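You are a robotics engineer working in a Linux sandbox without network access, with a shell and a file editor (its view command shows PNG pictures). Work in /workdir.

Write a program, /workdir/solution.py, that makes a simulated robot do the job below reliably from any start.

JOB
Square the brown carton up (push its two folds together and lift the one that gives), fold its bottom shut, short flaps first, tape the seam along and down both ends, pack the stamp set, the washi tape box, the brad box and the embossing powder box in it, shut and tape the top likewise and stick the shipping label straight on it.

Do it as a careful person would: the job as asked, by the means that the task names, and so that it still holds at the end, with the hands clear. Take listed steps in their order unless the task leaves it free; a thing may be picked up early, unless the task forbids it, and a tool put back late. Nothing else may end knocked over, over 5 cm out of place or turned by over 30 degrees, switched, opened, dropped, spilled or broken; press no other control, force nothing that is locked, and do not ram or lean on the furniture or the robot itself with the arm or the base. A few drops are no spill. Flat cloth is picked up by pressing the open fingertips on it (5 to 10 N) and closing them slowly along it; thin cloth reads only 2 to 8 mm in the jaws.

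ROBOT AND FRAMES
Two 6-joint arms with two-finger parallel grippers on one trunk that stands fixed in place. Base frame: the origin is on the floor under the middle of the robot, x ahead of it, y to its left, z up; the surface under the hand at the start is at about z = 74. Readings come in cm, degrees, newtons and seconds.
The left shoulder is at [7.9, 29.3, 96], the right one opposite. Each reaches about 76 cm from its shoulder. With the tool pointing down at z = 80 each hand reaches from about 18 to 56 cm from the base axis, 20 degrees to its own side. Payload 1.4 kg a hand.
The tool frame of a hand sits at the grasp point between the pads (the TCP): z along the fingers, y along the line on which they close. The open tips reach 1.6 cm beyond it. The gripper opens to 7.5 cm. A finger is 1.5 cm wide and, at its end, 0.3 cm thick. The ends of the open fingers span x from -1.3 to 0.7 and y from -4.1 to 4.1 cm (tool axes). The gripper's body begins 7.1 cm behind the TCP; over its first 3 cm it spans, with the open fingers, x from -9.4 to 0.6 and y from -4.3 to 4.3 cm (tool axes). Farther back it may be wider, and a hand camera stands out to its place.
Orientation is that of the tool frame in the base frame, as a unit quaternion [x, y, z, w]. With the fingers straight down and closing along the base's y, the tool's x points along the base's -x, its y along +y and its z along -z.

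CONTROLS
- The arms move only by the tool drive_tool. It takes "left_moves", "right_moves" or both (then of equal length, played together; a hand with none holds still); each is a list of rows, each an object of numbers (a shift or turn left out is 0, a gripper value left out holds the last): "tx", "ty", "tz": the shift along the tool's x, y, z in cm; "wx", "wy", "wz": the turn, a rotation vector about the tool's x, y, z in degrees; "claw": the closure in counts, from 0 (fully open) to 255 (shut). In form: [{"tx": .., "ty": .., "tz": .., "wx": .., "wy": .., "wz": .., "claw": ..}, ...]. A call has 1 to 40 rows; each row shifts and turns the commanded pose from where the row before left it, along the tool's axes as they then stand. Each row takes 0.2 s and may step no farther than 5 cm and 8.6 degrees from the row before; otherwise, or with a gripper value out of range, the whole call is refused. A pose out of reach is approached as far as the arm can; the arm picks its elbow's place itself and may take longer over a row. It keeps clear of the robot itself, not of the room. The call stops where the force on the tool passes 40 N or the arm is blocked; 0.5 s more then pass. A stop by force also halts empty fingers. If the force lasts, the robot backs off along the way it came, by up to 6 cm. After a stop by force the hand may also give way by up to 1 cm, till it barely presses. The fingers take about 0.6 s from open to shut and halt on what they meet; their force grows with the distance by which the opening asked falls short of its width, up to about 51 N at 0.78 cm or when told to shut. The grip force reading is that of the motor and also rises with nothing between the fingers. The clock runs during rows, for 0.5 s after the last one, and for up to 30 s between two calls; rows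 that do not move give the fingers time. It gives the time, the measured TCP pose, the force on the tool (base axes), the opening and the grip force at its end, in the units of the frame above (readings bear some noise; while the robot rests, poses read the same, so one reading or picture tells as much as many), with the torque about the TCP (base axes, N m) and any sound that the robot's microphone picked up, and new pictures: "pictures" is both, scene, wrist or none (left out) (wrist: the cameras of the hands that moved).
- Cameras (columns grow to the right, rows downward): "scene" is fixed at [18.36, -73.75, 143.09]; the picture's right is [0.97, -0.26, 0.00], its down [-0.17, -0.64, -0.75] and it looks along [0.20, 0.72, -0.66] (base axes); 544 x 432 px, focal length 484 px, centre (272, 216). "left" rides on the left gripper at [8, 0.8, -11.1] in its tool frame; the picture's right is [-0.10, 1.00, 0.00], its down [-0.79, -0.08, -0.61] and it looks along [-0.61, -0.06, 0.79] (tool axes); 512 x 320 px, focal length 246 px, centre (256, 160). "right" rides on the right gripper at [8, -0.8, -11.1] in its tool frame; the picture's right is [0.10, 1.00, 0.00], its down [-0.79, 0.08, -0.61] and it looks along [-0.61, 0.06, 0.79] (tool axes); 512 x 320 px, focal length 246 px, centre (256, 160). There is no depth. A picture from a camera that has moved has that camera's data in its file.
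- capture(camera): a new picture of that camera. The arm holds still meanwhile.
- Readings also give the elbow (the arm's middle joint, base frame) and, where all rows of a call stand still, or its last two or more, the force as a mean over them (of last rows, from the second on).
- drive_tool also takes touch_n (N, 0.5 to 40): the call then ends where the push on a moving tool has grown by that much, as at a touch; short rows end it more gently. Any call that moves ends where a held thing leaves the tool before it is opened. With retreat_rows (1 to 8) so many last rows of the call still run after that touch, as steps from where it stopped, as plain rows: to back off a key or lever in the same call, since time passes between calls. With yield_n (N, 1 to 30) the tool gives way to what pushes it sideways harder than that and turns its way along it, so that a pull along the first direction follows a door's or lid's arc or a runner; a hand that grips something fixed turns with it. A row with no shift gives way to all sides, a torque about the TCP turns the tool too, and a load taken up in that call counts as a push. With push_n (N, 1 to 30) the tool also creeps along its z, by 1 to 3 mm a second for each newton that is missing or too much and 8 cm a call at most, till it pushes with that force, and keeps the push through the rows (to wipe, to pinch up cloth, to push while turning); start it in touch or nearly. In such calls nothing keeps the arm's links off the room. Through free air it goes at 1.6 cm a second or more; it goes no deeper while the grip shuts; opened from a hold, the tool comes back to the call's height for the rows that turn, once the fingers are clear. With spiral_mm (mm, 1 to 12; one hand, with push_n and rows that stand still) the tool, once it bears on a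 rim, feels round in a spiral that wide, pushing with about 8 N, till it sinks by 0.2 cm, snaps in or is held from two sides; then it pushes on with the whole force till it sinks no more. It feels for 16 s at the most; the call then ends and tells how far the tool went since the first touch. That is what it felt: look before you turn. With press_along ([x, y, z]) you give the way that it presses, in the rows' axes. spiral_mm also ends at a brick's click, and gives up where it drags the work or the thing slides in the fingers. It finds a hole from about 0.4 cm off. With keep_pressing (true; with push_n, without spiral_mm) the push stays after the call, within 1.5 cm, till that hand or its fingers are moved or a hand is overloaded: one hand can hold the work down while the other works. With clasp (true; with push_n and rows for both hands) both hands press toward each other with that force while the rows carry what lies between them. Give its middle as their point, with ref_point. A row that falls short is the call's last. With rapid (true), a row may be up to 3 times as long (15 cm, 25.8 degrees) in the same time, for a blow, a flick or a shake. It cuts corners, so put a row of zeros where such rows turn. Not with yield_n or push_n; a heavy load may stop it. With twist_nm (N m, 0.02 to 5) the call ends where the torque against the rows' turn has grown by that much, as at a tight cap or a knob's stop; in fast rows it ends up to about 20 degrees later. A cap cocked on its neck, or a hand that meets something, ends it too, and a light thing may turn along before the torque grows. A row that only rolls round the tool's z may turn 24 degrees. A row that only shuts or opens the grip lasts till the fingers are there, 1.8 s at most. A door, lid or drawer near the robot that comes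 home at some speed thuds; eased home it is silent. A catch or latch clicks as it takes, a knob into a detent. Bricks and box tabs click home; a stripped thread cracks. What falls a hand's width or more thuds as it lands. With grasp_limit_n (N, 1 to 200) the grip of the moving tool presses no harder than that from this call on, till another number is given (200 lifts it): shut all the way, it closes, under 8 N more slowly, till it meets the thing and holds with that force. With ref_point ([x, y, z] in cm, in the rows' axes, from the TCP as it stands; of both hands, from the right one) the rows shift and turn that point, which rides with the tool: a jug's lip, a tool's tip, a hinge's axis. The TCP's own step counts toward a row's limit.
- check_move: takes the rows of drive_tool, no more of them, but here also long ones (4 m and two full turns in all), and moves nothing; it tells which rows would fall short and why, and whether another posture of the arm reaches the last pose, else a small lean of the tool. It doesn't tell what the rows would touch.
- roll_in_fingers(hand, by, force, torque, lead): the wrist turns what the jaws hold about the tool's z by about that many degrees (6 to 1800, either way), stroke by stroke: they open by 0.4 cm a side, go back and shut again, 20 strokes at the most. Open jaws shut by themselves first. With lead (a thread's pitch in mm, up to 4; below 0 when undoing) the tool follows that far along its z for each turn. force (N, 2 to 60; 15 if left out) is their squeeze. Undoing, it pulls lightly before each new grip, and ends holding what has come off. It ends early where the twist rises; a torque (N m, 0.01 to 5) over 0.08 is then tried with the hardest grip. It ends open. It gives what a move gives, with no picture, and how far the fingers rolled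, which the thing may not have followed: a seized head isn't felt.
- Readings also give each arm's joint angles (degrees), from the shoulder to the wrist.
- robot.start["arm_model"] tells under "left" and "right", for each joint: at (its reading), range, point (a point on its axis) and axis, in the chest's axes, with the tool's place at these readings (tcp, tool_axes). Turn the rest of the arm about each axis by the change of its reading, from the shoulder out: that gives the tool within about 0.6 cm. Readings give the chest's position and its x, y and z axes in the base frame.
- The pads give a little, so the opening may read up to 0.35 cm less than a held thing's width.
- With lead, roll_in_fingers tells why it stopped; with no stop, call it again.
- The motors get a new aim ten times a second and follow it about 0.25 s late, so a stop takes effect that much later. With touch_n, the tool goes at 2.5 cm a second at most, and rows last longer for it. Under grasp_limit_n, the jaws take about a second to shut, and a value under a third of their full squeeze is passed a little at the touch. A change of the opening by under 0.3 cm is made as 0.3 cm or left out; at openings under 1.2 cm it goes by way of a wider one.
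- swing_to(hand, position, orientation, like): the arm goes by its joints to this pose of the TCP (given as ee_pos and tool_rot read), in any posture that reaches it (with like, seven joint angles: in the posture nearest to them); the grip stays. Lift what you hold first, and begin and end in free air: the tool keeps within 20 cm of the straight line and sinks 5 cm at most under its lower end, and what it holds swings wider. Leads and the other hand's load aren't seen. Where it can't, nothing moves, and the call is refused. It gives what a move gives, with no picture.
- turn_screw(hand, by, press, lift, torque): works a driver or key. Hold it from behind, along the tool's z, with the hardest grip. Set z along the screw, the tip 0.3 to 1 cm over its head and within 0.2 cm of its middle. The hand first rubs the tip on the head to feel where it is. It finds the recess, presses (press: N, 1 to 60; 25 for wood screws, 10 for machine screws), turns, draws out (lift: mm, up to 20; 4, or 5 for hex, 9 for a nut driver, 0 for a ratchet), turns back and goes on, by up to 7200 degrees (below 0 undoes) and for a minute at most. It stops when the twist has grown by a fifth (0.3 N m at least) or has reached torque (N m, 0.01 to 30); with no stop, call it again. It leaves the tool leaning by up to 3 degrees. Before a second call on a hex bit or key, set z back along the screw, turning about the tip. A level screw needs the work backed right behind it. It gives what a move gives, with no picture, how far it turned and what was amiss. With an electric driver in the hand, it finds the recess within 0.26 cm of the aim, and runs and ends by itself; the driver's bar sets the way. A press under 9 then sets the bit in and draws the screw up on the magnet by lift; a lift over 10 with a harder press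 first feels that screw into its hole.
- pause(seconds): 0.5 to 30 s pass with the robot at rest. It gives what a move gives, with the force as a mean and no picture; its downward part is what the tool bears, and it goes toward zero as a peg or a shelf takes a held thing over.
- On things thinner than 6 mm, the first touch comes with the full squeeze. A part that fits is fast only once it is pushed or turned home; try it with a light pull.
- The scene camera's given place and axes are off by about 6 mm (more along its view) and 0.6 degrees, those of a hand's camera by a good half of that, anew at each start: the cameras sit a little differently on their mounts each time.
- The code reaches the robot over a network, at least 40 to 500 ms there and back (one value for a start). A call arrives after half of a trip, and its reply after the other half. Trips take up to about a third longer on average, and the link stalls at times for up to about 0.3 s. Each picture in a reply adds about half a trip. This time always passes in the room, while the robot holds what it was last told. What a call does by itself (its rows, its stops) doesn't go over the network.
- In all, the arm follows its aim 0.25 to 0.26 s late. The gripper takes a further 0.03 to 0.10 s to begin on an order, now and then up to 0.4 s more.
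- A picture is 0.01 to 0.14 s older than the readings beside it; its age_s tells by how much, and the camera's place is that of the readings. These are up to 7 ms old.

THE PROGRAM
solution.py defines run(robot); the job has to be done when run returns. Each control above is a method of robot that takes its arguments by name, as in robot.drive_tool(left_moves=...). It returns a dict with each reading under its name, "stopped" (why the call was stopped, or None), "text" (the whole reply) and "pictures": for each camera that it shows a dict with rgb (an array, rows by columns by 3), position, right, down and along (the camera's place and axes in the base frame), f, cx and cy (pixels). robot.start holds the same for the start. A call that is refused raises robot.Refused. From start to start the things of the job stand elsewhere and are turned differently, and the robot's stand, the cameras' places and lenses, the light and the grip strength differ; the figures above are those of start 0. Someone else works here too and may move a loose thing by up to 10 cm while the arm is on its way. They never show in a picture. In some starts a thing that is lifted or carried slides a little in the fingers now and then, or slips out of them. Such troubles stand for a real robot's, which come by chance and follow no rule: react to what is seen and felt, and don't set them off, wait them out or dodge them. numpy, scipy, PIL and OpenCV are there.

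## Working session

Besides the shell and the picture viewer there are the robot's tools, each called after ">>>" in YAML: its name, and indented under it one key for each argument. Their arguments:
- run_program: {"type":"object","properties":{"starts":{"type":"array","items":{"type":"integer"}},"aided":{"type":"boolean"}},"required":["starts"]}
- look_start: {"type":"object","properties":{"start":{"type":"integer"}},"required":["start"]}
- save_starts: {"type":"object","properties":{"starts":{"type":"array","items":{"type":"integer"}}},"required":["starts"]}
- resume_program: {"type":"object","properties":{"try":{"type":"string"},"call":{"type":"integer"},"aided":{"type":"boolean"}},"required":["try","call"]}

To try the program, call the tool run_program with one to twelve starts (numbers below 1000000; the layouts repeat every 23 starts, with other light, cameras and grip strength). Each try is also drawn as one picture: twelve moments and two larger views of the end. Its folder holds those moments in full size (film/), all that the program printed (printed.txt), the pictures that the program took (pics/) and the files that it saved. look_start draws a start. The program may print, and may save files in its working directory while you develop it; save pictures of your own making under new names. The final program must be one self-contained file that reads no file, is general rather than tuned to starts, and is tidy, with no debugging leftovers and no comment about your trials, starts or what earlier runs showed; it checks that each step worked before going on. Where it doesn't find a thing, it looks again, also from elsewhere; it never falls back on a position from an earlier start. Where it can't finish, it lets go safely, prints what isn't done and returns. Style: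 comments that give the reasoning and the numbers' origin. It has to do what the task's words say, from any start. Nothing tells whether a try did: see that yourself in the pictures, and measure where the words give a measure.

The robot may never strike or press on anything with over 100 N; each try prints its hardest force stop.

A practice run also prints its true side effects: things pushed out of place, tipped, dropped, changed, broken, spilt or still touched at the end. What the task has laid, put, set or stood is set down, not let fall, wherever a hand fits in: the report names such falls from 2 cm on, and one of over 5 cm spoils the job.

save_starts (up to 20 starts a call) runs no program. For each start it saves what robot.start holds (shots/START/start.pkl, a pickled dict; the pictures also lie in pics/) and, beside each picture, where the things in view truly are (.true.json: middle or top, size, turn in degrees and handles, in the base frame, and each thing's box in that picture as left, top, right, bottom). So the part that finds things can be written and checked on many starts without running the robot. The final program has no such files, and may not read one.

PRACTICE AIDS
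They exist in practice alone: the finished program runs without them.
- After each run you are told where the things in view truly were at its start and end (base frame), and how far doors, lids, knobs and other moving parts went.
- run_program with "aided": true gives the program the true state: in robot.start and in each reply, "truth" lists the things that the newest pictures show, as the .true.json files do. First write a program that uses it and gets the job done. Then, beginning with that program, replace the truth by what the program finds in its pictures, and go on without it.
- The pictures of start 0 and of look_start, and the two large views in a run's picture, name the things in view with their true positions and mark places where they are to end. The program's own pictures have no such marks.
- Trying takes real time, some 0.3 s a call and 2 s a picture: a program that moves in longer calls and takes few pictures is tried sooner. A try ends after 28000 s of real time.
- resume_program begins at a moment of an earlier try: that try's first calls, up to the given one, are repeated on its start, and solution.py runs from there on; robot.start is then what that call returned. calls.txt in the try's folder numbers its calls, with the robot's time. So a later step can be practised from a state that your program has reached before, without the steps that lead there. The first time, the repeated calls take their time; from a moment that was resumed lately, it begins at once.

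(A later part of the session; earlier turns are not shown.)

```bash
cd /workdir && cat src/f_carton.py
```

```text
# ------------------------------------------------------------------ the carton

END = LENGTH / 2 + CARD  # from the carton's middle to the outside of a short wall
KEPT = 0.55  # the share of a bend that a crease keeps
WRIST_TURN = 70  # of a quarter turn the hands make so much; the table does the rest as the carton lands on an edge


def blend(a, b, share):
    """The carton part of the way from one place on the table to another."""
    return a.placed(a.p + share * (b.p - a.p), heading(a.R) + share * wrap(heading(b.R) - heading(a.R)))


class CartonWork(Bench):
    def both(self, aim, *keys):
        return {arm: [aim(arm, *key) for key in keys] for arm in self.arms}

    def begin(self, aim, hover, near, claws=None):
        """Bring both hands up to the carton, and see that it has stayed put."""
        self.go({arm: aim(arm, *hover) for arm in self.arms}, claws or dict.fromkeys(self.arms, 0))
        self.check_carton()
        self.move(self.both(aim, near))
        self.settle(*self.arms)

    def places(self, carton, yaws, near):
        """The carton at each free place on the table, those near the given spot and of the first yaws first."""
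        def cost(place):
            return math.hypot(1.3 * (place[0] - near[0]), place[1] - near[1]) + 1.5 * yaws.index(place[2])

        boxes = self.obstacles(self.carton)[1:] + STAND
        shapes = {yaw: carton.placed(O, yaw).balls() for yaw in yaws}
        for x, y, yaw in sorted(itertools.product(np.arange(28, 56, 2.0), np.arange(-36, 4, 2.0), yaws), key=cost):
            balls = shapes[yaw] + (x, y, 0, 0)
            if x > self.near_edge + 8 + abs(yaw) / 15 and clearance(balls, boxes) > 1.2:
                yield carton.placed((x, y), yaw)

    # ------------------------------------------------------------------ squaring

    def fold_aim(self, arm, carton, way, shear, force=0.0, rise=0.0, lean=0.0, down=0.0, gap=0.0):
        """A fingertip's edge on a fold, with the front wall risen about its right crease.

        The walls only part if the push is level with the creases. So the fingers lean outward, and the
        right ones are opened till the inner tip is 0.84 cm up when the outer one stands on the table.
        """
        offset, pitch = way
        G = Rz(heading(carton.R))
        e, d = G[:, 0], -G[:, 1]
        foot = V(*carton.p[:2], TABLE + CARD) + (LENGTH - WIDTH * cos(carton.shear)) / 2 * d
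        left = foot + LENGTH * (sin(rise) * Z - cos(rise) * d)
        right = foot + WIDTH * (sin(shear - rise) * Z + cos(shear - rise) * d)
        tilt = 30 if arm is self.left else -25
        R = frame(np.tan(np.radians(tilt)) * d + np.tan(np.radians(pitch)) * e - Z, -e)
        at = V(0.4 if pitch else -0.3, -arm.sign * (self.fold_width(arm, pitch) / 2 + 0.3), 1.6)
        push = arm.sign * force * unit(right - left)
        if arm is self.left:
            return Aim(left + offset * e - gap * d, turn(-lean * e) @ R, at, push * (1, 1, not down) - down * Z)
        return Aim(right + offset * e + gap * d, R, at, push - down * Z * (shear < 5))

    def fold_width(self, arm, pitch):
        return 0 if arm is self.left else 1.4 + pitch**2 / 3000

    def plan_folds(self, carton, states):
        """For each hand, where along its fold it has room in these states of the carton."""
        ways, ratings = {}, []
        for arm in self.arms:
            def rate(way):
                aims = [self.fold_aim(arm, carton, way, *state) for state in states]
                return self.rate(arm, aims + [backed(aims[0], 7)], self.obstacles(self.carton)[1:], (),
                                 self.fold_width(arm, way[1]))

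            ways[arm], rating = best(itertools.product((0, 1.5, -1.5, 3, -3), (0, 10, 20, 30)), rate, 2.6)
            ratings.append(rating)
        return ways, min(ratings)

    def plan_squaring(self, carton):
        shear = carton.shear
        states = [(shear, 0, 0, 0, 0, 0.7), (shear, 15 if shear < 20 else 2), (90,), (125, 0, 24, 12), (156, 0, 43, 12)]
        return self.plan_folds(carton, states)

    def drag_aim(self, arm, flat, way, force=0.0):
        along, pitch = way
        p = V(*flat.p[:2], TABLE + 1.1) + Rz(heading(flat.R)) @ V(along, 11 * arm.sign, 0)
        out = Rz(math.degrees(math.atan2(*(p - shoulder(arm.sign))[1::-1])))
        return Aim(p, out @ Ry(-pitch) @ DOWN, TIP, -force * Z)

    def drag(self, goal):
        """Pull the flat carton along under two fingertips, which grip it better than the table does."""
        flat, ways = self.carton, {}
        for arm in self.arms:
            ways[arm], rating = best(itertools.product((0, -3, -8), (10, 25, 40, 55)), lambda way: self.rate(
                arm, [self.drag_aim(arm, place, way).moved(up * Z) for place in (flat, goal) for up in (0.5, 7)],
                self.obstacles(self.carton)[1:]), 3)

        def aim(arm, share, up, force=0):
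            aim = self.drag_aim(arm, blend(flat, goal, share), ways[arm], force)
            return aim.moved(up * Z, aim.push)

        self.begin(aim, (0, 7), (0, 1.5))
        self.move(self.both(aim, (0, 0), (0, 0, 3.5)), step=0.7)
        self.move(self.both(aim, (0.5, 0, 3.5), (1.1, 0, 3.5), (1, 0)), step=0.8)
        self.carton = goal
        self.move(self.both(aim, (1, 7)))

    def square_up(self):
        """Open the carton, from a place where both hands have room, till it stands square by itself."""
        for _ in range(7):
            self.measure_shear(self.watch_carton(*self.arms))
            if self.carton.shear > 80:
                return
            if self.carton.shear < 20 and self.plan_squaring(self.carton)[1] < 1:
                spots = self.places(self.carton, (0, -10, 10, -20), V(38, -18))
                goal, rating = best(itertools.islice(spots, 60), lambda flat: self.plan_squaring(flat)[1], 2.2)
                if rating > self.plan_squaring(self.carton)[1] + 0.5:
                    self.drag(goal)
                    continue
            self.square()
        raise Trouble("the carton does not stay square")

    def square(self):
        """Push the folds together, lift the right one, and bend the walls past square as they spring back."""
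        carton = self.carton
        ways, rating = self.plan_squaring(carton)
        if rating < -0.5:
            raise Trouble("no room at the carton's folds")

        def aim(arm, *state, up=0):
            aim = self.fold_aim(arm, carton, ways[arm], *state)
            return aim.moved(up * Z, aim.push)

        def start(arm, up, down=0):
            return aim(arm, carton.shear, 0, 0, 0, down, 0.7, up=up)

        self.begin(start, (8,), (1,), {arm: self.fold_width(arm, ways[arm][1]) for arm in self.arms})
        self.move(self.both(start, (0, 4)), step=0.5)
        self.note("touch", *[arm.point() - arm.aim.p for arm in self.arms])
        if carton.shear < 20:
            self.move(self.both(aim, (2, 5, 0, 0, 4), (2, 15, 0, 0, 4)), step=0.4)
            self.move(self.both(aim, (12, 15, 0, 0, 4)), step=0.5)
            self.note("lift", *[arm.point() - arm.aim.p for arm in self.arms])
            if norm(self.left.point() - self.right.point()) < norm(self.left.aim.p - self.right.aim.p) - 2.5:
                raise Trouble("a fingertip slipped off the fold")
        # The toggle needs less and less force as it opens.
        rising = [(shear, force, 0, 0, 3) for shear, force in ((20, 12), (30, 9), (45, 6), (60, 4), (72, 2))]
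        self.move(self.both(aim, *[s for s in rising if s[0] > carton.shear], (88, 2, 2, 12)), step=1.2)
        self.note("up", *[arm.point() - arm.aim.p for arm in self.arms])
        # The creases keep about 0.6 of their greatest bend, and more the longer it lasts.
        self.move(self.both(aim, *[(s, 1.5, 2 + 0.6 * (s - 88), 12) for s in np.linspace(100, 156, 5)]), step=1.2)
        self.note("over", *[arm.point() - arm.aim.p for arm in self.arms])
        self.robot.pause(seconds=8)
        self.move(self.both(aim, *[(s, 1, 2 + 0.6 * (s - 100), 12) for s in np.linspace(144, 100, 4)],
                            (92, 0, 0, 12), (84, 0, 0, 12, 0, 1.2)), step=1.2)
        self.carton = carton.sheared(87)
        self.move({arm: arm.aim.moved(carton.R @ V(5, 3 * arm.sign, 0)) for arm in self.arms})

    def measure_shear(self, views):
        shears = range(72, 104, 3) if self.carton.shear > 70 else (2,)
        fits = [match_carton(self.carton.sheared(shear), views, 1.8, 3) for shear in shears]
        self.carton = max(fits, key=lambda fit: fit[1])[0]
        self.note("shear", self.carton, [round(fit[1]) for fit in fits])

    # ------------------------------------------------------------------ carrying

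    @staticmethod
    def clamp_aim(arm, way, p, yaw, tumble, gap=0.0, force=0.0, down=0.0):
        """The flat back of the shut fingers on a short wall; their edges would slip."""
        lean, pitch, up = way
        G = Rz(yaw)
        return Aim(p + G @ Ry(tumble) @ V(0, 0, up) + G @ V(0, arm.sign * (END + gap), 0),
                   G @ Ry(min(tumble, WRIST_TURN) - pitch) @ Rx(-arm.sign * lean) @ DOWN, V(0, -0.3 * arm.sign, 1.6),
                   -arm.sign * force * G[:, 1] - down * Z)

    @staticmethod
    def carry_path(start, goal, tumble):
        """Middle, yaw and tumble on the way. To tumble, its corners need the middle 15.5 cm up."""
        a, b = heading(start.R), heading(goal.R)
        if not tumble:
            return [(start.p + share * (goal.p - start.p) + up * Z, a + share * (b - a), 0)
                    for share, up in ((0, 0), (0, 1), (0.33, 1), (0.67, 1), (1, 1), (1, 0.4), (1, 0))]
        corners = (goal.corners() - goal.p) @ Rz(b)
        edge = corners[np.argmin(corners @ Ry(WRIST_TURN - 90)[2])]
        landing = [(goal.p + Rz(b) @ (edge - Ry(angle - 90) @ edge), b, angle) for angle in (WRIST_TURN, 80, 90)]
        return [(start.p, a, 0), (start.p + 3 * Z, a, 0)] + [
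            (V(*(start.p + share * (landing[0][0] - start.p))[:2], TABLE + 15.5), a + share * (b - a), share * WRIST_TURN)
            for share in (0.2, 0.6, 1)] + landing

    def plan_carry(self, start, goal, tumble):
        path, boxes, ways, ratings = self.carry_path(start, goal, tumble), self.obstacles(self.carton), {}, []
        shape = start.balls()
        shape[:, :3] = (shape[:, :3] - start.p) @ Rz(path[0][1])
        swept = np.vstack([np.c_[p + shape[:, :3] @ (Rz(yaw) @ Ry(over)).T, shape[:, 3]] for p, yaw, over in path[2:-1]])
        ratings.append(4 * clearance(swept, boxes[1:] + STAND))
        pitches = (65, 55, 75, 45, 85) if tumble else (15, 0, 30, 45, -15, 60)
        for arm in self.arms:
            def rate(way):
                aims = [self.clamp_aim(arm, way, *key) for key in (path[-1] + (0, 7), path[0] + (2,), path[4], path[-1] + (2,))]
                return self.rate(arm, aims + [backed(aims[1], 5), backed(aims[3], 5)], boxes)

            if min(ratings) < 0:
                break
            ways[arm], rating = best([(lean, p, up) for up in (0, 2.5) for lean in (38, 47, 30, 56) for p in pitches], rate, 2.6)
            ratings.append(rating)
        return ways, min(ratings)

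    def carry(self, goal, tumble=0):
        """Clamp the carton between the hands and set it down as the goal, tumbled about its length."""
        ways, rating = self.plan_carry(self.carton, goal, tumble)
        if len(ways) < 2 or rating < -0.5:
            raise Trouble("no room to take the carton between the hands")
        path = self.carry_path(self.carton, goal, tumble)

        def aim(arm, key, gap, force=0, down=0, back=0):
            aim = self.clamp_aim(arm, ways[arm], *key, gap, force, down)
            return backed(aim, back) if back else aim

        self.begin(aim, (path[0], 2, 0, 0, 5), (path[0], 2))
        self.move(self.both(aim, (path[0], 0), (path[0], 0, 7)), step=0.6)
        span = norm(self.left.point() - self.right.point())
        self.note("clamp", span, list(ways.values()), *[arm.point() - arm.aim.p for arm in self.arms])
        if abs(span - 2 * END) > 2.5:
            raise Trouble("the hands did not meet the carton's ends")
        self.move(self.both(aim, *[(key, 0, 7) for key in path[1:-2]]), step=1.2, swing=4)
        self.note("carried")
        self.move(self.both(aim, (path[-2], 0, 7, 1), (path[-1], 0, 7, 1.5), (path[-1], 0), (path[-1], 2.5)), step=0.6)
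        self.carton = goal
        self.move(self.both(aim, (path[-1], 2.5, 0, 0, 5)))

    def bring(self, rate, yaws, near):
        """Have the carton at a place that rates well for what comes next."""
        for _ in range(3):
            here = rate(self.carton)
            if here > 1:
                return

            def worth(goal):
                rating = rate(goal)
                return min(rating, self.plan_carry(self.carton, goal, 0)[1] + 1) if rating > max(here, 0) else rating

            goal, rating = best(itertools.islice(self.places(self.carton, yaws, near), 250), worth, 2)
            self.note("bring", here, goal, rating)
            if rating < max(here + 0.5, 0):
                break
            self.carry(goal)
            self.watch_carton(*self.arms)
        if rate(self.carton) < -0.3:
            raise Trouble("no place for the carton where the hands have room")

    def plan_tumble(self, carton, tries):
        goals = self.places(carton.moved(O, carton.R @ Ry(90)), (round(heading(carton.R)), -5), carton.p)
        return best(itertools.islice(goals, tries), lambda goal: self.plan_carry(carton, goal, 90)[1], 2)

    def tumble(self):
        """A quarter turn about its length, the upper side away from the robot."""
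        self.bring(lambda carton: self.plan_tumble(carton, 2)[1], (-5, -15, 5), V(40, -14))
        self.carry(self.plan_tumble(self.carton, 12)[0], 90)
        self.watch_carton(*self.arms)

    # --------------------------------------------------------------------- flaps

    @staticmethod
    def flap_aim(arm, carton, way, angle, lever, force=0.0, gap=0.0):
        """A fingertip on the outer face of a flap that stands at this angle, so far from its crease.

        The left hand has the left short flap or the far long one, the right hand the opposite one.
        """
        short, offset, R = way
        out = arm.sign * (Y if short else X)
        crease = out * (LENGTH if short else WIDTH) / 2 + offset * (X if short else Y) + (HEIGHT / 2 - 0.4 * short) * Z
        normal, reach = cos(angle) * out + sin(angle) * Z, cos(angle) * Z - sin(angle) * out
        return Aim(carton.p + carton.R @ (crease + lever * reach + (0.5 + gap) * normal), carton.R @ R @ DOWN,
                   TIP if short else V(0.4, 0, 1.6), -force * carton.R @ (normal + 0.14 * cos(angle) * reach))

    def plan_pair(self, carton, options, keys, walls=()):
        ways, ratings = {}, []
        boxes = self.obstacles(self.carton) + [carton.boxes()[k] for k in walls]
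        for arm in self.arms:
            ways[arm], rating = best(options[arm], lambda way: self.rate(
                arm, [self.flap_aim(arm, carton, way, *key) for key in keys], boxes), 2.6)
            ratings.append(rating)
        gap = self.apart({arm: self.flap_aim(arm, carton, ways[arm], 90, 4.8) for arm in self.arms})
        return ways, min(*ratings, 2 * (gap - 1))

    def plan_shorts(self, carton, spread=0):
        """The backs of the fingers push, since their edges slip; 2.8 cm off the middle the hand fits between the long flaps."""
        options = {arm: [(True, -2.8, Ry(-pitch) @ Rx(-arm.sign * lean)) for lean in leans for pitch in (10, 22, 34)]
                   for arm, leans in zip(self.arms, ((40, 50, 60), (30, 20, 12)))}
        return self.plan_pair(carton, options, ((-spread, 6.2, 0, 5), (-spread, 6, 3), (45, 5.3, 4), (95, 4.8, 4)), (4, 6))

    def plan_longs(self, carton):
        """The hands lean apart, but push at the same place along the seam, or the carton would spin."""
        turns = {self.left: [(out, along, roll) for along in (40, 52, 62) for out, roll in ((15, 90), (8, 50), (0, 0))],
                 self.right: [(15, along, roll) for roll in (90, 75, 60) for along in (40, 32, 50)]}

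        def plan(y):
            options = {arm: [(False, y, Rx(-arm.sign * along) @ Ry(arm.sign * out) @ Rz(-arm.sign * roll))
                             for out, along, roll in turns[arm]] for arm in self.arms}
            return self.plan_pair(carton, options, ((0, 6.2, 0, 5), (0, 6, 5), (45, 5.3, 6), (90, 4.8, 7)))

        return best(map(plan, (0, 3, 5.5)), lambda plan: plan[1], 2.2)[0]

    def fold_pair(self, plan):
        """Fold two opposite flaps by turns: one push alone slides the carton, and of two equal ones only one gives.

        So one fingertip pushes near its flap's edge, while the other bears against its own near the crease.
        """
        carton, (ways, rating) = self.carton, plan
        short = ways[self.left][0]
        if rating < -0.5:
            raise Trouble("the flaps are out of reach")
        self.note("ways", [rotvec(way[2]) for way in ways.values()], ways[self.left][1], rating)
        # A short crease gives at about 12 N cm, a long one at 25; a tip with force to spare would run off the edge.
        high, low, force, full = (5.1, 3, 2.3, 3.5) if short else (5.9, 3.3, 5, 5)
        across, rests = carton.R[:, int(short)], dict(zip(self.arms, np.minimum(carton.flaps[0, short::2], 40)))

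        def aim(arm, *key):
            return self.flap_aim(arm, carton, ways[arm], *key)

        def rested(arm, lever, gap):
            return aim(arm, rests[arm], lever, 0, gap)

        def loaded(arm, share):
            """Where the flap stands once it bears so much of the load that it was last bent with."""
            return rests[arm] + 4 + share * max(0, rests[arm] * (1 / KEPT - 1))

        def reached(arm):
            """The flap's angle by the fingertip on it."""
            p = arm.point() - aim(arm, 0, 0, 0, -0.5).p
            if math.hypot(p @ across, p[2]) > FLAP + 0.1:
                raise Trouble("a fingertip slid off its flap")
            self.note("pair", arm.side, math.degrees(math.atan2(-arm.sign * p @ across, p[2])) + 5, math.hypot(p @ across, p[2]), carton, carton.R.T @ (arm.point() - arm.aim.p))
            return math.degrees(math.atan2(-arm.sign * p @ across, p[2])) + 5

        self.begin(rested, (high, 5), (high, 1.5))
        for arm, goal in ((self.right, 34), (self.left, 52), (self.right, 66), (self.left, 68)):
            stop, push, angle = self.other(arm), force, loaded(arm, 1)
            held = loaded(stop, 0.67)
            post = aim(stop, held, low, 1)

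            def brace(angle, push):
                return post.moved(O, post.push * np.clip(push * cos(angle) / cos(held), 1.5, 1.4 * full))

            self.move({arm: [rested(arm, high, 0.5), rested(arm, high, 0), aim(arm, angle, high, 0.7 * push)],
                       stop: [rested(stop, low, 0.5), rested(stop, low, 0), brace(angle, 0.7 * push)]}, step=0.8)
            origin, angle = carton.p - stop.point() @ across * across, reached(arm)
            while angle < goal:
                self.move({arm: aim(arm, min(92, angle + 12), high - angle / 120, push), stop: brace(angle + 6, push)}, step=0.7)
                carton.p = origin + stop.point() @ across * across  # if it slides, the bracing tip goes with it
                before, angle = angle, reached(arm)
                push += 0.7 * (angle < before + 5)
                if push > 2 * full:
                    raise Trouble("the flaps jam")
            rests[arm] = KEPT * angle
            self.move({arm: rested(arm, high - 0.4, 0.5), stop: rested(stop, low, 0.5)}, step=0.8)
        # From here on the pushes point down enough for the table to hold the carton.
        self.move(self.both(rested, (5.1, 0.5)), step=0.8)
        self.move(self.both(aim, (60, 5.1, 0.5 * full), (75, 5.1, full)), step=0.7)
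        for push in full * V(1.3, 1.6, 2):
            self.move(self.both(aim, (90, 5.1, push)), step=0.7)
            self.note("flat")
            if min(reached(arm) for arm in self.arms) > 84:
                break
        else:
            raise Trouble("the flaps do not lie down")
        self.robot.pause(seconds=1 if short else 8)
        self.move(self.both(aim, (90, 4.8, 3), (70, 5, 2), (45, 5, 0, 1), (25, 6.2, 0, 4)), step=1)
        carton.flaps[0, short::2] = 54

    @staticmethod
    def deep_aim(arm, carton, inward, up, out=0.0, down=0.0):
        """A fingertip so far in from a short wall and above the rim, with room to go down inside.

        The left hand, which has far to reach, leans over the wall with the straight edge of its fingers.
        The right one stands upright across the carton; only high up can it lean, and there it must.
        """
        G, high = carton.R, np.clip((up + 1) / 6, 0, 1.5)
        if arm.sign > 0:
            x, R = -1.2, Rx(-np.clip(45 + 5 * up, 24, 45)) @ Rz(-90)
        else:
            x, R = -2.8, Ry(-22 * high) @ Rx(2 + 10 * high)
        return Aim(carton.p + G @ V(x, arm.sign * (LENGTH / 2 - inward), HEIGHT / 2 + up), G @ R @ DOWN,
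                   V(0.2, 0, 1.6), G @ V(0, arm.sign * out, -down))

    def rate_deep(self, carton):
        return min(self.rate(arm, [self.deep_aim(arm, carton, *key) for key in ((3, 9), (4, 4), (4, 0.5), (2.4, -4.5))],
                             self.obstacles(self.carton)) for arm in self.arms)

    def bend_shorts(self, most, dwell):
        """A crease keeps about 0.6 of its greatest bend, so the short flaps are pushed far down inside."""
        carton = self.carton

        def aim(arm, *key):
            return self.deep_aim(arm, carton, *key)

        lever = 5.4
        deepest = (lever * sin(most) - 0.5 * cos(most), lever * cos(most) + 0.5 * sin(most) - 0.4, -4 * cos(most), 4 * sin(most))
        self.begin(aim, (3, 9), (4, 4.5))
        self.move(self.both(aim, (4.5, 2.5, 0, 1), (4.5, 0.5, 0, 2), (4, -1.5, 0, 3), deepest), step=1)
        self.note("shorts", *[carton.R.T @ (arm.point() - arm.aim.p) for arm in self.arms])
        self.move(self.both(aim, (4, 0.5), (4, -1.5, 0, 2), deepest), step=1)
        self.robot.pause(seconds=dwell)
        self.move(self.both(aim, (3.5, -1), (4, 4), (3, 9)), step=1.5)
        carton.flaps[0, 1::2], carton.shear = 88, 90

    def spread_shorts(self):
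        """The hand with its camera is longer than the carton, so the short flaps have to lean out."""
        carton, ways = self.carton, self.plan_shorts(self.carton, 40)[0]

        def aim(arm, angle, lever, force=0, gap=0):
            return self.flap_aim(arm, carton, ways[arm], angle, lever, -force, -1 - gap)

        self.begin(aim, (0, 11, 0, 2), (0, 8.5, 0, 2))
        self.move(self.both(aim, (0, 5.5, 0, 2), (0, 5.5), *[(-angle, 5.5, 3) for angle in (10, 30, 50, 65)]), step=1)
        self.move(self.both(aim, (-35, 5.5), (-10, 8), (0, 11)), step=1.5)
        carton.flaps[0, 1::2] = -26
```

```bash
cd /workdir && cat src/g_tape.py src/i_job.py
```

```text
# ---------------------------------------------------------------------- taping

# The gun's handle is taken with the camera over the roll: only so can the wrist turn it nose down.
GRIP, HOLD, HANDLE_WIDTH = V(-5.8, -1.7, -0.4), Ry(-20) @ np.diag([1.0, -1.0, -1.0]), 2.1
GUN_WEIGHT, GUN_MIDDLE = 4.5, V(2.5, 0, 0)
GUN_BALLS = np.array([(*p, 2.8) for p in ring(ROLL, 2.3)[::3]] + [(x, -1.8, 0, 1.7) for x in range(-14, -2, 3)]
                     + [(*p, z, 1.3) for p in (ROLLER[:2], (12.5, -2.8), (10.5, -3.5)) for z in (-1.6, 0, 1.6)])
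NOSE_DOWN = frame(-X, -Z)  # the gun's axes in the carton's
# The roller's way: y, z over the rim, the gun's lean, and the push along y and downward. The roller's radius
# is 1.2. On the far wall the gun has to lean by over 50 degrees, or its blade meets the rim and cuts.
WALL, TOP, TAIL, NEAR_LEAN, FAR_LEAN = END + 1.2, CARD + 1.5, 6, 20, -55
FIRST_HALF = [(-7, TOP, 15, 1, 4.5), (-3.5, TOP, 5, 1, 4.5)]
SECOND_HALF = [(3, TOP, -15, 1, 4.5), (8, TOP, -45, 1, 4), (9.5, TOP, FAR_LEAN, 1, 3.5)]
CUT = [(WALL + 1.5, -5.5, -45), (WALL + 4.5, -4, -35), (WALL + 4, 5, -25)]


class TapeWork(CartonWork):
    def __init__(self, robot):
        super().__init__(robot)
        self.gun_home = self.gun_rest = None
        self.grasp, self.hold = GRIP, HOLD  # the tool's place and axes in the gun's frame

    def gun_point(self, point, p, G, push=O):
        """The aim that brings this point of the held gun to p, with the gun's axes G."""
        return Aim(p, G @ self.hold, (point - self.grasp) @ self.hold, push)

    def gun_balls(self):
        return np.c_[(GUN_BALLS[:, :3] - self.grasp) @ self.hold, GUN_BALLS[:, 3]]

    def bear_gun(self):
        self.right.load, self.right.cargo = (GUN_WEIGHT, (GUN_MIDDLE - self.grasp) @ self.hold), self.gun_balls()

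    # ------------------------------------------------------- the gun on the table

    def slide_aim(self, place, way):
        back, pitch = way
        p, G = self.gun.on_table(place)
        return Aim(p + G @ V(-back, *GRIP[1:]), G @ Ry(-pitch) @ DOWN, O)

    def plan_slide(self, start, goal):
        def rate(way):
            aims = [self.slide_aim(place, way) for place in (start, goal)]
            return self.rate(self.right, aims + [backed(aim, 10) for aim in aims], self.obstacles(self.gun)[1:], (), 5)

        return best(itertools.product((7.5, 10, 12.5), (0, 15, -10, 30)), rate, 3)

    def slide_gun(self, goal):
        arm, start = self.right, self.gun.place()
        way, rating = self.plan_slide(start, goal)
        if rating < -0.5:
            raise Trouble("the tape gun is out of reach")
        self.seize(arm, self.gun, lambda place: self.slide_aim(place, way), 5.5, HANDLE_WIDTH)
        self.move({arm: [self.slide_aim(start + share * (goal - start), way) for share in (0.33, 0.67, 1)]}, 1, 3)
        self.settle(arm, within=0.6)
        self.gun.p, self.gun.R = self.gun.on_table(goal)
        self.let_go(arm, 5)
        self.watch(self.gun, arm)

    def lift_aims(self, place, tip):
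        """The gun would sag in the jaws if lifted flat, so it is first tipped up on the rim of its roll."""
        p, G = self.gun.on_table(place)
        rim = ROLL + V(0, 4.9, -2.8)
        aims = [self.gun_point(rim, p + G @ rim, G @ Rx(-angle)) for angle in (0, tip)]
        return aims + [aims[1].moved(9 * Z)]

    def plan_lift(self, place):
        def rate(tip):
            aims = self.lift_aims(place, tip)
            rating = self.rate(self.right, aims + [backed(aims[0], 10)], self.obstacles(self.gun)[1:], (), 5)
            return rating * min(1, tip / 60)**2

        return best((70, 60, 45), rate, 2.6)

    def stage_gun(self):
        """Slide it aside, out of the carton's way, and turn it till the wrist can take it."""
        self.watch(self.gun, self.right)
        start = self.gun.place()
        if self.gun_home is None:
            self.gun_home = start
        roll = self.gun.on_table(self.gun_home)[0] + Rz(self.gun_home[2]) @ ROLL
        boxes, trial = self.obstacles(self.gun)[1:] + STAND, make_things()["tape gun"]

        def rate(place):
            trial.p, trial.R = trial.on_table(place)
            balls = np.c_[trial.p + GUN_BALLS[:, :3] @ trial.R.T, GUN_BALLS[:, 3]]
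            rating = min(self.plan_lift(place)[1], 1 + clearance(balls, boxes))
            return min(rating, self.plan_slide(start, place)[1], self.plan_slide(self.gun_home, place)[1]) \
                if rating > 0 else rating

        # The table is only known to reach as far as the handle lay, 6 cm beyond the roll's middle.
        options = sorted(itertools.product(range(0, -17, -4), (-6, -3, 0, 3), range(10, 71, 5)),
                         key=lambda o: -o[0] / 2 + 2 * o[1] + o[2] / 5)
        places = [V(*(roll + V(dx, dy, 0) - Rz(self.gun_home[2] + a) @ ROLL)[:2], self.gun_home[2] + a)
                  for dx, dy, a in options if roll[0] + dx > self.near_edge + 3]
        goal, rating = best(places, rate, 2.6)
        self.note("stage", start, goal, rating)
        if rating < 0:
            raise Trouble("no place from which to take the tape gun")
        self.slide_gun(goal)

    def restore_gun(self):
        for _ in range(3):
            self.watch(self.gun, self.right)
            off = self.gun.place() - self.gun_home
            if norm(off[:2]) < 2 and abs(wrap(off[2])) < 10:
                return
            self.slide_gun(self.gun.place() - V(*off[:2], wrap(off[2])))
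        raise Trouble("the tape gun is not back in its place")

    def take_gun(self):
        arm = self.right
        self.watch(self.gun, arm)
        if self.plan_lift(self.gun.place())[1] < 0.5:
            self.stage_gun()
        tip = self.plan_lift(self.gun.place())[0]
        self.seize(arm, self.gun, lambda place: self.lift_aims(place, tip)[0], 5.5, HANDLE_WIDTH)
        _, tipped, up = self.lift_aims(self.gun.place(), tip)
        self.move({arm: tipped}, swing=4)
        self.bear_gun()
        self.gun_rest, self.gun.p = self.gun.place(), None
        self.move({arm: up}, step=1.5)

    def lay_gun_down(self):
        arm = self.right
        flat, tipped, up = self.lift_aims(self.gun_rest, self.plan_lift(self.gun_rest)[0])
        self.go({arm: up}, pace=0.7)
        self.move({arm: tipped}, step=1)
        arm.load = None
        self.move({arm: flat}, swing=4)
        self.gun.p, self.gun.R = self.gun.on_table(self.gun_rest)
        self.grasp, self.hold = GRIP, HOLD
        self.let_go(arm, 5.5)

    # -------------------------------------------------------- the gun in the hand

    def measure_gun(self):
        """Show it to the left hand's camera: it may have slid or turned in the jaws."""
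        arm = self.right

        def show(way):
            x, y, z, yaw = way
            return self.gun_point(ROLL, V(x, y, z), Rz(yaw) @ NOSE_DOWN)

        way, _ = best(itertools.product((46, 50, 42), (-36, -42), (104, 100), (-10, -20)),
                      lambda way: self.rate(arm, [show(way)], self.obstacles()))
        self.go({arm: show(way)}, pace=0.7)
        p, R = arm.pose()

        def pose(x):
            G = R @ HOLD.T @ turn(x[3:])
            return p + R @ HOLD.T @ x[:3] - G @ GRIP, G

        x, views = np.zeros(6), self.look(self.scene)
        hub = pose(x)[0] + pose(x)[1] @ ROLL
        for side in (V(0.15, 0.8, -1), V(0.4, 1, -0.55)):
            views += self.peer(self.left, hub[None], 22, 38, unit(pose(x)[1] @ side), 0.15)
        for within in (5, 1.5):
            sights = sights_of(self.gun, views, within, pose(x))
            x = fit_pose(sights, pose, np.zeros(6), V(1.5, 0.05, 0.6, 0.1, 10, 0.1))
        centre, G = pose(x)
        self.note("gun", centre, G, x, agreement(sights, centre, G), len(sights))
        if agreement(sights, centre, G) < 1:
            raise Trouble("cannot see how the tape gun sits in the hand")
        self.grasp, self.hold = (p - centre) @ G, G.T @ R
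        self.bear_gun()
        if abs(x[4]) > 12:
            raise Trouble("the tape gun has turned in the jaws")

    def gun_aim(self, carton, y, z, lean, along=0.0, down=0.0):
        G = carton.R
        return self.gun_point(ROLLER, carton.p + G @ V(0, y, HEIGHT / 2 + z), G @ Rx(lean) @ NOSE_DOWN, G @ V(0, along, -down))

    @staticmethod
    def press_aim(carton, way, up=0.0, force=0.0):
        """The left fingertips on the top, at x and y, the hand swung, laid over and rolled so far."""
        x, y, swing, lean, roll = way
        return Aim(carton.p + carton.R @ V(x, y, HEIGHT / 2 + CARD + up),
                   carton.R @ Rz(-swing) @ Rx(-lean) @ Rz(-roll) @ DOWN,
                   V(0.6, 0, 1.6) if roll > 45 else V(-0.3, 0.3, 1.6), -force * Z)

    def plan_taping(self, carton):
        """The left hand first holds both flaps ahead of the gun, then the far one beside the gun's way."""
        shut = carton.moved(carton.p, carton.R)
        shut.flaps[0] = 90
        boxes, left, right = self.obstacles(self.carton), self.left, self.right
        near = [self.gun_aim(shut, *key) for key in
                ((-WALL - 2.5, -TAIL, NEAR_LEAN), (-WALL, -TAIL, NEAR_LEAN, 4), FIRST_HALF[-1])]
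        far = [near[-1]] + [self.gun_aim(shut, *key) for key in
                            (*SECOND_HALF[::2], (WALL, -TAIL, FAR_LEAN, -4), *CUT[1:])]
        with as_if_holding(right, self.gun_balls()):
            ratings = [self.rate(right, near + far[1:], boxes, (), HANDLE_WIDTH)]
            if ratings[0] < 0:
                return None, ratings[0]

            def rate(way, guns, width, force):
                aims = [self.press_aim(shut, way, *key) for key in ((0,), (0, force), (6.5 if width else 3,))]
                rating = self.rate(left, aims, boxes, shut.boxes(), width)
                widths = {left: width / 2, right: HANDLE_WIDTH}
                return min(rating, *(2 * self.apart({left: aims[0], right: gun}, widths) - 1 for gun in guns)) \
                    if rating > 0 else rating

            ahead = best([(0, 6, 0, lean, 90) for lean in (40, 48, 32, 56)], lambda way: rate(way, near, 7, 14), 2.5)
            beside = best([(5.6, y, swing, lean, roll) for y in (6, 8.5) for lean in (77, 68, 55) for roll in (90, 15)
                           for swing in (40, 50, 30, 20)], lambda way: rate(way, far, 0, 8), 2)
        return (ahead[0], beside[0]), min(*ratings, ahead[1], beside[1])

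    def roll(self, *keys, step=0.5):
        """Move the roller through these keys; gives the y and z that it has got to."""
        carton = self.carton
        self.move({self.right: [self.gun_aim(carton, *key) for key in keys]}, step=step, swing=3)
        self.note("roll", keys[-1], carton.R.T @ (self.right.point() - carton.p) - HEIGHT / 2 * Z)
        return (carton.R.T @ (self.right.point() - carton.p) - HEIGHT / 2 * Z)[1:]

    def roll_up(self):
        """Up the near wall. The arm is soft, so the wall is felt for and the roller pressed down only past the rim."""
        wall = self.roll((-WALL, -TAIL, NEAR_LEAN), (-WALL, -TAIL, NEAR_LEAN, 4))[0]
        if abs(wall + WALL) > 2.5:
            raise Trouble("the roller missed the carton's end")
        self.roll((wall, -TAIL, NEAR_LEAN, 4), (wall, -3, NEAR_LEAN, 4, -1), (wall, -0.5, NEAR_LEAN, 3.5, -1))
        for height in np.arange(0.2, 4, 0.6):
            y, z = self.roll((wall, height, NEAR_LEAN, 3, -0.5))
            if y > wall + 1.5 and z > 0.8:
                return self.roll((y, TOP, NEAR_LEAN, 0, 4), *[key for key in FIRST_HALF if key[0] > y])
        raise Trouble("the roller does not get over the rim")

    def roll_down(self):
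        """Over the far rim till the roller drops, and only then back against the wall, or it would stall on top."""
        top = self.roll(*SECOND_HALF)[1]
        for ahead in np.arange(10, 15, 0.7):
            y, z = self.roll((ahead, top, FAR_LEAN, 0.5, 3), step=0.3)
            if z < top - 0.9:
                wall = self.roll((y, top - 2.2, FAR_LEAN, -2), step=0.3)[0]
                return self.roll(*[(wall, top - 1.5 - down, FAR_LEAN, -4.3, 1) for down in (1, 3, TAIL)], step=0.3)
        raise Trouble("the roller does not find the far rim")

    def tape(self):
        """One strip: up the near end, along the seam, down the far end."""
        left, right = self.arms
        self.take_gun()
        self.measure_gun()
        waiting = [self.gun_aim(self.carton, -WALL - gap, z, NEAR_LEAN) for z in (-3, -TAIL) for gap in (7, 5, 3.5)]
        self.go({right: best(waiting, lambda aim: self.rate(right, [aim], self.obstacles(), (), HANDLE_WIDTH), 2.5)[0]}, pace=0.7)
        self.watch_carton(left)
        carton = self.carton
        ways, rating = self.plan_taping(carton)
        if rating < -0.5:
            raise Trouble("no room for the tape gun")
        ahead, beside = ways

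        def press(way, *keys):
            self.move({left: [self.press_aim(carton, way, *key) for key in keys]}, step=0.8)
            self.note("press", carton.R.T @ (left.point() - left.aim.p))

        self.go({left: self.press_aim(carton, ahead, 8)}, {left: 7})
        self.check_carton()
        press(ahead, (6.5,), (3, 3), (0, 9), (0, 14))
        self.grip({left: 3.5})
        carton.flaps[0] = 90
        self.move({right: self.gun_aim(carton, -WALL - 2.5, -TAIL, NEAR_LEAN)})
        self.settle(right)
        self.roll_up()
        press(ahead, (0,), (4,))
        self.go({left: self.press_aim(carton, beside, 3)}, {left: 0})
        press(beside, (0,), (0, 11))
        self.roll_down()
        self.roll(*CUT)
        press(beside, (0,), (3,))
        self.park(left)
        self.lay_gun_down()


# --------------------------------------------------------------------- the job


class Job(PackWork):
    def rate_flaps(self, carton):
        rating = self.rate_deep(carton)
        for plan in (self.plan_shorts, self.plan_longs):
            rating = min(rating, plan(carton)[1]) if rating > 0 else rating
        return rating

    def shut_shorts(self, most):
        self.bring(self.rate_flaps, (15, 25, 5), V(41, -14))
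        self.fold_pair(self.plan_shorts(self.carton))
        self.watch_carton(*self.arms)
        self.bend_shorts(most, 20)
        self.watch_carton(*self.arms)

    def shut_longs(self):
        self.fold_pair(self.plan_longs(self.carton))
        self.watch_carton(*self.arms)

    def place_for_tape(self):
        self.bring(lambda carton: self.plan_taping(carton)[1], (35, 28, 42, 20), V(43, -18))

    def turn_over(self):
        self.tumble()
        self.tumble()
        self.carton.R = self.carton.R @ Ry(180)
        self.carton.flaps = self.carton.flaps[::-1, [2, 1, 0, 3]]

    def pack_all(self):
        self.bring(lambda c: min(self.rate_packing(c), self.rate_flaps(c)), (15, 25, 5), V(41, -14))
        self.spread_shorts()
        self.watch_carton(*self.arms)
        for name in GOODS:
            self.pack(self.things[name])

    def steps(self):
        return [("seen", self.survey), ("staged", self.stage_gun), ("square", self.square_up), ("up", self.tumble),
                ("shorts1", lambda: self.shut_shorts(155)), ("longs1", self.shut_longs), ("placed1", self.place_for_tape),
                ("taped1", self.tape), ("over", self.turn_over), ("packed", self.pack_all),
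                ("shorts2", lambda: self.shut_shorts(142)), ("longs2", self.shut_longs), ("placed2", self.place_for_tape),
                ("taped2", self.tape), ("restored", self.restore_gun), ("labelled", self.stick_label)]
```

```bash
cd /workdir && cat src/h_pack.py src/dev.py exp/common.py exp/e27.py
```

```text
# --------------------------------------------------------------------- packing

# For each box: its place in the carton, and the grip (pitch, and how far off its middle) with which the hand
# fits in. The low ones go under the near short flap and the far end stays empty, so both flaps can bend deep.
SLOTS = dict(zip(GOODS, (((2.8, -5.3), (10, 2)), ((-2.9, 1.2), (0, -1)), ((-3.1, -5.9), (18, 0)), ((2.9, 2.6), (-2, -2)))))
SIDE_TILT = 12  # the hand leans to the middle, clear of the long flaps


class PackWork(TapeWork):
    @staticmethod
    def box_aim(thing, p, R, way):
        """The fingers 1.9 cm deep on the box's long sides; the jaws straighten a box that lies askew in them."""
        pitch, along, turned = way
        I = R @ Rz(turned)
        return Aim(p + R @ V(along * np.sign(cos(turned)), 0, thing.height - 0.3), I @ Ry(pitch) @ DOWN, O)

    def rate_grip(self, arm, thing, place, way):
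        aim = self.box_aim(thing, *thing.on_table(place), way)
        return self.rate(arm, [aim, backed(aim, 3), backed(aim, 10), aim.moved(7 * Z)], self.obstacles(thing)[1:], (), 6.8)

    def slot_aims(self, carton, thing):
        """From above the flaps down to the floor."""
        (x, y), grip = SLOTS[thing.name]
        length, width, height = thing.solids[0][1]
        z = CARD - HEIGHT / 2 + height / 2 * cos(SIDE_TILT) + width / 2 * sin(SIDE_TILT)
        tilt = np.sign(x) * SIDE_TILT
        return [self.box_aim(thing, carton.p + carton.R @ V(x * across, y * along, z + up), carton.R @ Ry(-lean) @ Rz(90), (*grip, 0))
                for across, along, up, lean in ((0.3, 0.7, 17.5, 25), (0.5, 0.85, 10, 6), (1, 1, 3.5, tilt), (1, 1, 0, tilt))]

    def rate_packing(self, carton):
        aims = [aim for name in GOODS for aim in self.slot_aims(carton, self.things[name])]
        return min(self.rate(self.right, aims, self.obstacles(self.carton)[1:], (), 5), self.plan_shorts(carton, 40)[1])

    def pick(self, arm, thing, way):
        self.seize(arm, thing, lambda place: self.box_aim(thing, *thing.on_table(place), way), 6.8, thing.solids[0][1][1])
        p, R = arm.aim.pose()
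        arm.cargo = np.c_[(thing.boxes()[0].corners() - p) @ R, np.full(8, 0.3)]
        self.move({arm: arm.aim.moved(7 * Z)})

    def plan_direct(self, thing, place):
        ways = [(*SLOTS[thing.name][1], turned) for turned in (0, 180)]
        return best(ways, lambda way: self.rate_grip(self.right, thing, place, way), 3)

    def relay(self, thing):
        """Set a box down where the right hand can take it the way it has to go in."""
        start, boxes = thing.place(), self.obstacles(thing)[1:] + STAND
        spots = [V(x, y, TABLE + 2) for x in np.arange(self.near_edge + 1, 58, 2.5) for y in np.arange(-44, start[1] + 12, 2.5)]
        spots = [p for p in spots if clearance(V(*p, 6)[None], boxes) > 0]
        spots.sort(key=lambda p: norm(p[:2] - start[:2]))
        goals = [place for p in spots for place in (V(*p[:2], yaw) for yaw in range(-90, 90, 30))
                 if self.plan_direct(thing, place)[1] > 2]
        grips = [(arm, (-pitch, 0, turned + skew)) for skew in (0, 20, -20) for pitch in (0, 15, 30, -15, 45, -30, 60)
                 for turned in (0, 180) for arm in self.arms]
        grips = [(arm, way, self.rate_grip(arm, thing, start, way) - abs(wrap(way[2], 180)) / 25) for arm, way in grips]
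        grips = sorted((g for g in grips if g[2] > -0.5), key=lambda g: -min(g[2], 2.5))[:8]

        def rate(option):
            (arm, way, rating), goal, turned = option
            return min(rating + 1, self.rate_grip(arm, thing, goal, (way[0], 0, turned)))

        option, rating = best(itertools.product(grips, goals, (0, 180)), rate, 2.2)
        self.note("relay", thing, start, len(goals), len(grips), option and (option[0][0].side, option[0][1:], option[1:]), rating)
        if rating < 0:
            raise Trouble("the %s is out of reach" % thing.name)
        (arm, way, _), goal, turned = option
        self.pick(arm, thing, way)
        down = self.box_aim(thing, *thing.on_table(goal), (way[0], 0, turned))
        self.go({arm: down.moved(7 * Z)}, but=[thing])
        self.move({arm: down.moved(1.5 * Z)})
        self.settle(arm)
        self.move({arm: down.moved(-0.3 * Z)}, step=0.6)
        thing.p, thing.R = thing.on_table(goal)
        self.let_go(arm, 6.5)
        if arm is self.left:
            self.park(arm)

    def pack(self, thing):
        arm = self.right
        for _ in range(3):
            self.watch(thing, min(self.arms, key=lambda a: norm(shoulder(a.sign) - thing.p)))
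            self.park(self.left)
            way, rating = self.plan_direct(thing, thing.place())
            if rating > 0.8:
                break
            self.relay(thing)
        else:
            raise Trouble("the right hand cannot take the " + thing.name)
        self.pick(arm, thing, way)
        self.go({arm: self.slot_aims(self.carton, thing)[0]}, but=[thing])
        self.check_carton()
        above, *inside = self.slot_aims(self.carton, thing)
        self.settle(arm)
        self.move({arm: inside}, step=1.2)
        self.note("slot", thing, self.carton.R.T @ (arm.point() - arm.aim.p))
        arm.cargo, thing.p = arm.cargo[:0], None
        self.grip({arm: arm.width + 1.1})
        self.move({arm: inside[-2::-1] + [above]}, step=1.5)

    # ------------------------------------------------------------------ labelling

    @staticmethod
    def label_aim(p, R, x, z, pitch):
        """The fingers one above the other, pointing along the label."""
        return Aim(p + R @ V(x, 0, z), R @ Ry(-pitch) @ Rz(-90) @ DOWN, O)

    def laying_aims(self, carton):
        """The label hangs from the fingers, so its far end lands first and the hand backs away as it sinks."""
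        top, R = carton.p + (HEIGHT / 2 + CARD) * Z, carton.R @ Rz(-90)
        return [self.label_aim(top, R, x, z, 55) for x, z in ((-2.5, 13), (-2.5, 9), (-3, 7), (-4, 5), (-5, 3), (-5.5, 1.6))]

    @staticmethod
    def dab_aim(carton, x, y, up=0.0, force=0.0):
        return Aim(carton.p + carton.R @ V(x, y, HEIGHT / 2 + CARD + up), carton.R @ Ry(-28) @ Rx(10) @ DOWN, TIP, -force * Z)

    def rate_labelling(self, carton):
        boxes, aims = self.obstacles(self.carton), self.laying_aims(carton)
        return min(self.rate(self.left, aims[::5] + [aims[-1].moved(4 * carton.R[:, 1])], boxes),
                   self.rate(self.right, [self.dab_aim(carton, *key) for key in ((0, -12, 6), (2.5, 4.5), (-2.5, -4.5))], boxes))

    def stick_label(self):
        left, right, label = self.left, self.right, self.label
        self.watch_carton(*self.arms)
        self.bring(self.rate_labelling, (25, 15, 35), V(40, -14))
        self.watch(label, left)

        def pinch(back, up=0.0):
            R = label.R if label.R[0, 0] > 0 else label.R @ Rz(180)
            return self.label_aim(label.p, R, -5.7 - back, 0.4 + up, 62)

        self.go({left: pinch(7, 3.5)}, {left: 3})
        self.confirm(label, left)
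        self.move({left: pinch(3, 0.6)})
        self.settle(left)
        self.move({left: pinch(0)}, step=0.8)
        self.settle(left)
        self.grip({left: 0})
        self.note("pinch", left.width)
        self.move({left: [pinch(3, 1.5), pinch(8, 5), pinch(12, 12)]}, step=0.8)
        carton = self.carton
        aims = self.laying_aims(carton)
        left.cargo = np.array([(0, 0, z, 4) for z in (4, 8)], float)
        self.go({left: aims[0].moved(3 * Z), right: self.dab_aim(carton, 0, -14, 6)}, {right: 0}, pace=0.6)
        self.check_carton()
        left.cargo = left.cargo[:0]
        self.move({left: aims[0]})
        self.settle(left)
        self.move({left: aims[1:]}, step=0.7)
        self.move({right: [self.dab_aim(carton, 0, 0, 4), self.dab_aim(carton, 0, 0), self.dab_aim(carton, 0, 0, 0, 10)]}, step=1)
        self.grip({left: 1.2})
        self.move({left: [aims[-1].moved(4 * carton.R[:, 1]), aims[-1].moved(8 * carton.R[:, 1] + 5 * Z)]}, step=0.8)
        self.move({right: [self.dab_aim(carton, 0, 0), self.dab_aim(carton, 0, 0, 3)]})
        self.park(left)
        for x, y in ((0, 4.3), (2.3, 4.3), (2.3, -4.3), (-2.3, -4.3), (-2.3, 4.3)):
            self.move({right: [self.dab_aim(carton, x, y, *key) for key in ((3,), (0,), (0, 7), (0,), (3,))]}, step=1.5)
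        self.park(right)

# ------------------------------------------------------------------ dev only
import pickle, base64, zlib, traceback, time
np.set_printoptions(precision=2, suppress=True, linewidth=200)
RESUME = None
CAL = None

def enc(o, memo):
    if isinstance(o, Spy): return ('__spy__',)
    if isinstance(o, (list, tuple)) and not hasattr(o, '_fields'): return type(o)(enc(x, memo) for x in o)
    if isinstance(o, dict): return ('__dict__', [(enc(k, memo), enc(v, memo)) for k, v in o.items()])
    if type(o).__name__ in globals() and globals()[type(o).__name__] is type(o) and hasattr(o, '__dict__'):
        if id(o) in memo: return ('__ref__', id(o))
        memo[id(o)] = 1
        return ('__obj__', id(o), type(o).__name__, enc({k: v for k, v in o.__dict__.items() if not k.startswith('_')}, memo))
    return o

def dec(o, memo, spy):
    if isinstance(o, tuple) and len(o) and isinstance(o[0], str):
        if o[0] == '__spy__': return spy
        if o[0] == '__dict__': return {dec(k, memo, spy): dec(v, memo, spy) for k, v in o[1]}
        if o[0] == '__ref__': return memo[o[1]]
        if o[0] == '__obj__':
            memo[o[1]] = x = object.__new__(globals()[o[2]]); x.__dict__.update(dec(o[3], memo, spy)); return x
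    if isinstance(o, (list, tuple)): return type(o)(dec(x, memo, spy) for x in o)
    if isinstance(o, dict): return {k: dec(v, memo, spy) for k, v in o.items()}
    return o

class Spy:
    def __init__(s, robot):
        s.r = robot; s.start = robot.start; s.Refused = robot.Refused; s.n = 0; s.truth = {}; s.marks = {}; s.log = []; s.last = {}
        s.take(robot.start, 'start')
    def take(s, r, tag):
        if 'left_ee_pos' in r: s.last = {k: v for k, v in r.items() if k not in ('pictures', 'truth', 'text')}
        for t in r.get('truth') or []: s.truth[t['name']] = t
        if r.get('pictures'):
            pics = {k: dict(v, rgb=cv2.imencode('.png', v['rgb'])[1]) for k, v in r['pictures'].items()}
            s.log.append(dict(n=s.n, tag=tag, pictures=pics, truth=r.get('truth'), last=s.last))
        if r.get('stopped') or 'short' in r.get('text', '') or 'sound' in r.get('text', '') or 'heard' in r.get('text', ''):
            print('   >>#%d' % s.n, [l[:230] for l in r['text'].split('\n') if not l.startswith(('left_', 'right_', 'chest', 'time_s', 'right joints', 'left joints', 'pictures', 'stops so'))])
        return r
    def __getattr__(s, name):
        f = getattr(s.r, name)
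        def call(**k):
            r = f(**k); s.n += 1
            return s.take(r, k.get('camera', name))
        return call
    def mark(s, name, state):
        s.marks[name] = zlib.compress(pickle.dumps(dict(n=s.n, truth=s.truth, last=s.last, state=enc(state, {}))))
        print('MARK', name, s.n, 't', s.last.get('time_s'))
    def resume(s):
        d = pickle.loads(zlib.decompress(base64.b64decode(RESUME))); s.n, s.truth, s.last = d['n'], d['truth'], d['last']
        return dec(d['state'], {}, s)
    def save(s):
        pickle.dump(s.marks, open('marks.pkl', 'wb')); pickle.dump(s.log, open('log.pkl', 'wb'))

def tell(b, *arms, tag=''):
    for a in arms or b.arms:
        print('#%d' % b.robot.n, tag, a.side[0], 'aim', np.round(a.aim.p, 1), 'err', a.point() - a.aim.p, np.round(rotvec(a.pose()[1] @ a.aim.R.T), 1), 'push', np.round(a.push(), 1), 'w', a.width, 'q', np.round(a.q).astype(int))

def snap(b, *cams):
    for c in cams: b.robot.capture(camera=c)

def angles(b, *cams):
    snap(b, *cams); T = b.robot.truth
    print('#%d   ang' % b.robot.n, ' '.join(f"{''.join(w[0] for w in n.split()[2:])}={t['now']:.0f}" for n, t in sorted(T.items()) if 'now' in t and not n.endswith(('back wall', 'left wall'))), [v for k, v in T.get('brown carton', {}).items() if k in ('centre', 'yaw', 'tilt')])

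def run(robot):
    spy = Spy(robot); b = None
    try:
        b = spy.resume() if RESUME else begin(spy)
        main(b)
    except Exception:
        print(traceback.format_exc()[-700:])
        for c in ('scene', 'left', 'right'): robot.capture(camera=c)
    finally:
        pass
        spy.save()

def fmt(a):
    if isinstance(a,Carton): return 'C(%.1f,%.1f,%.1f s%.0f)'%(*a.p[:2],heading(a.R),a.shear)
    if isinstance(a,Thing): return a.name[:5]
    if isinstance(a,(float,np.floating)): return '%.2g'%a if abs(a)<1 else '%.1f'%a
    if isinstance(a,np.ndarray): return '['+' '.join('%.1f'%x for x in a.ravel())+']'
    if isinstance(a,(tuple,list)): return '('+' '.join(map(fmt,a))+')'
    return str(a)
def truth_line(b):
    T=b.robot.truth
    if 'brown carton left wall' not in T or 'brown carton right wall' not in T: return ''
    l,r=[V(*T['brown carton %s wall'%s]['centre']) for s in SIDES]; y=(l-r)*np.sign((l-r)[1]); m=(l+r)/2
    A=lambda n:'%.0f'%T['brown carton '+n]['now'] if 'brown carton '+n in T else '?'
    return 'true(%.1f,%.1f,%.1f,%.1f) s%s'%(*m,np.degrees(np.arctan2(-y[0],y[1])),A('right wall'))+''.join(' %s:'%e[0]+'/'.join(A('%s %s flap'%(w,e)) for w in ('left','right','front','back')) for e in ('bottom','top'))
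class Dev(Job):
    def note(s,tag,*a):
        extra=''
        if tag in ('lift','up','over','carried','shorts','flat') and FILM: snap(s,'scene','left')
        if tag in QUIET: return
        if tag in ('roll','press') and ROLLS: snap(s,*ROLLS); extra=truth_line(s)
        if tag=='pair' and PAIR: snap(s,'scene'); extra=truth_line(s)
        if tag in ('watch','shear','lift','up','over','carried','shorts','flat'): extra=truth_line(s)
        if tag=='gun':
            t=s.robot.truth.get('red tape gun'); G=a[1]; a=(a[0],)+a[2:]
            if t: extra='centre off %s handle off %s'%(fmt(G.T@(V(*t['centre'])-a[0])),fmt(G.T@(V(*t['handles'][0])-a[0])-V(-9.34,-1.7,0)))
        print('#%d'%s.robot.n,tag,*map(fmt,a),extra)
FILM=True; PAIR=False; ROLLS=(); QUIET=('pair',)
def begin(spy):
    b=Dev(spy); b.done=0; return b
def steps(b,last=None,first=None):
    if first: b.done=[n for n,_ in b.steps()].index(first)
    for name,step in b.steps()[b.done:]:
        t=time.time(); step(); b.done+=1; b.robot.mark(name,b); print('   real %.0f s'%(time.time()-t))
        if name==last: break
QUIET=('check','press','clamp','carried','confirm','seize','pair')
def main(b):
    b.grasp,b.hold=GRIP,HOLD
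    b.stage_gun()
    steps(b,'labelled')
    b.watch_carton(*b.arms)
```

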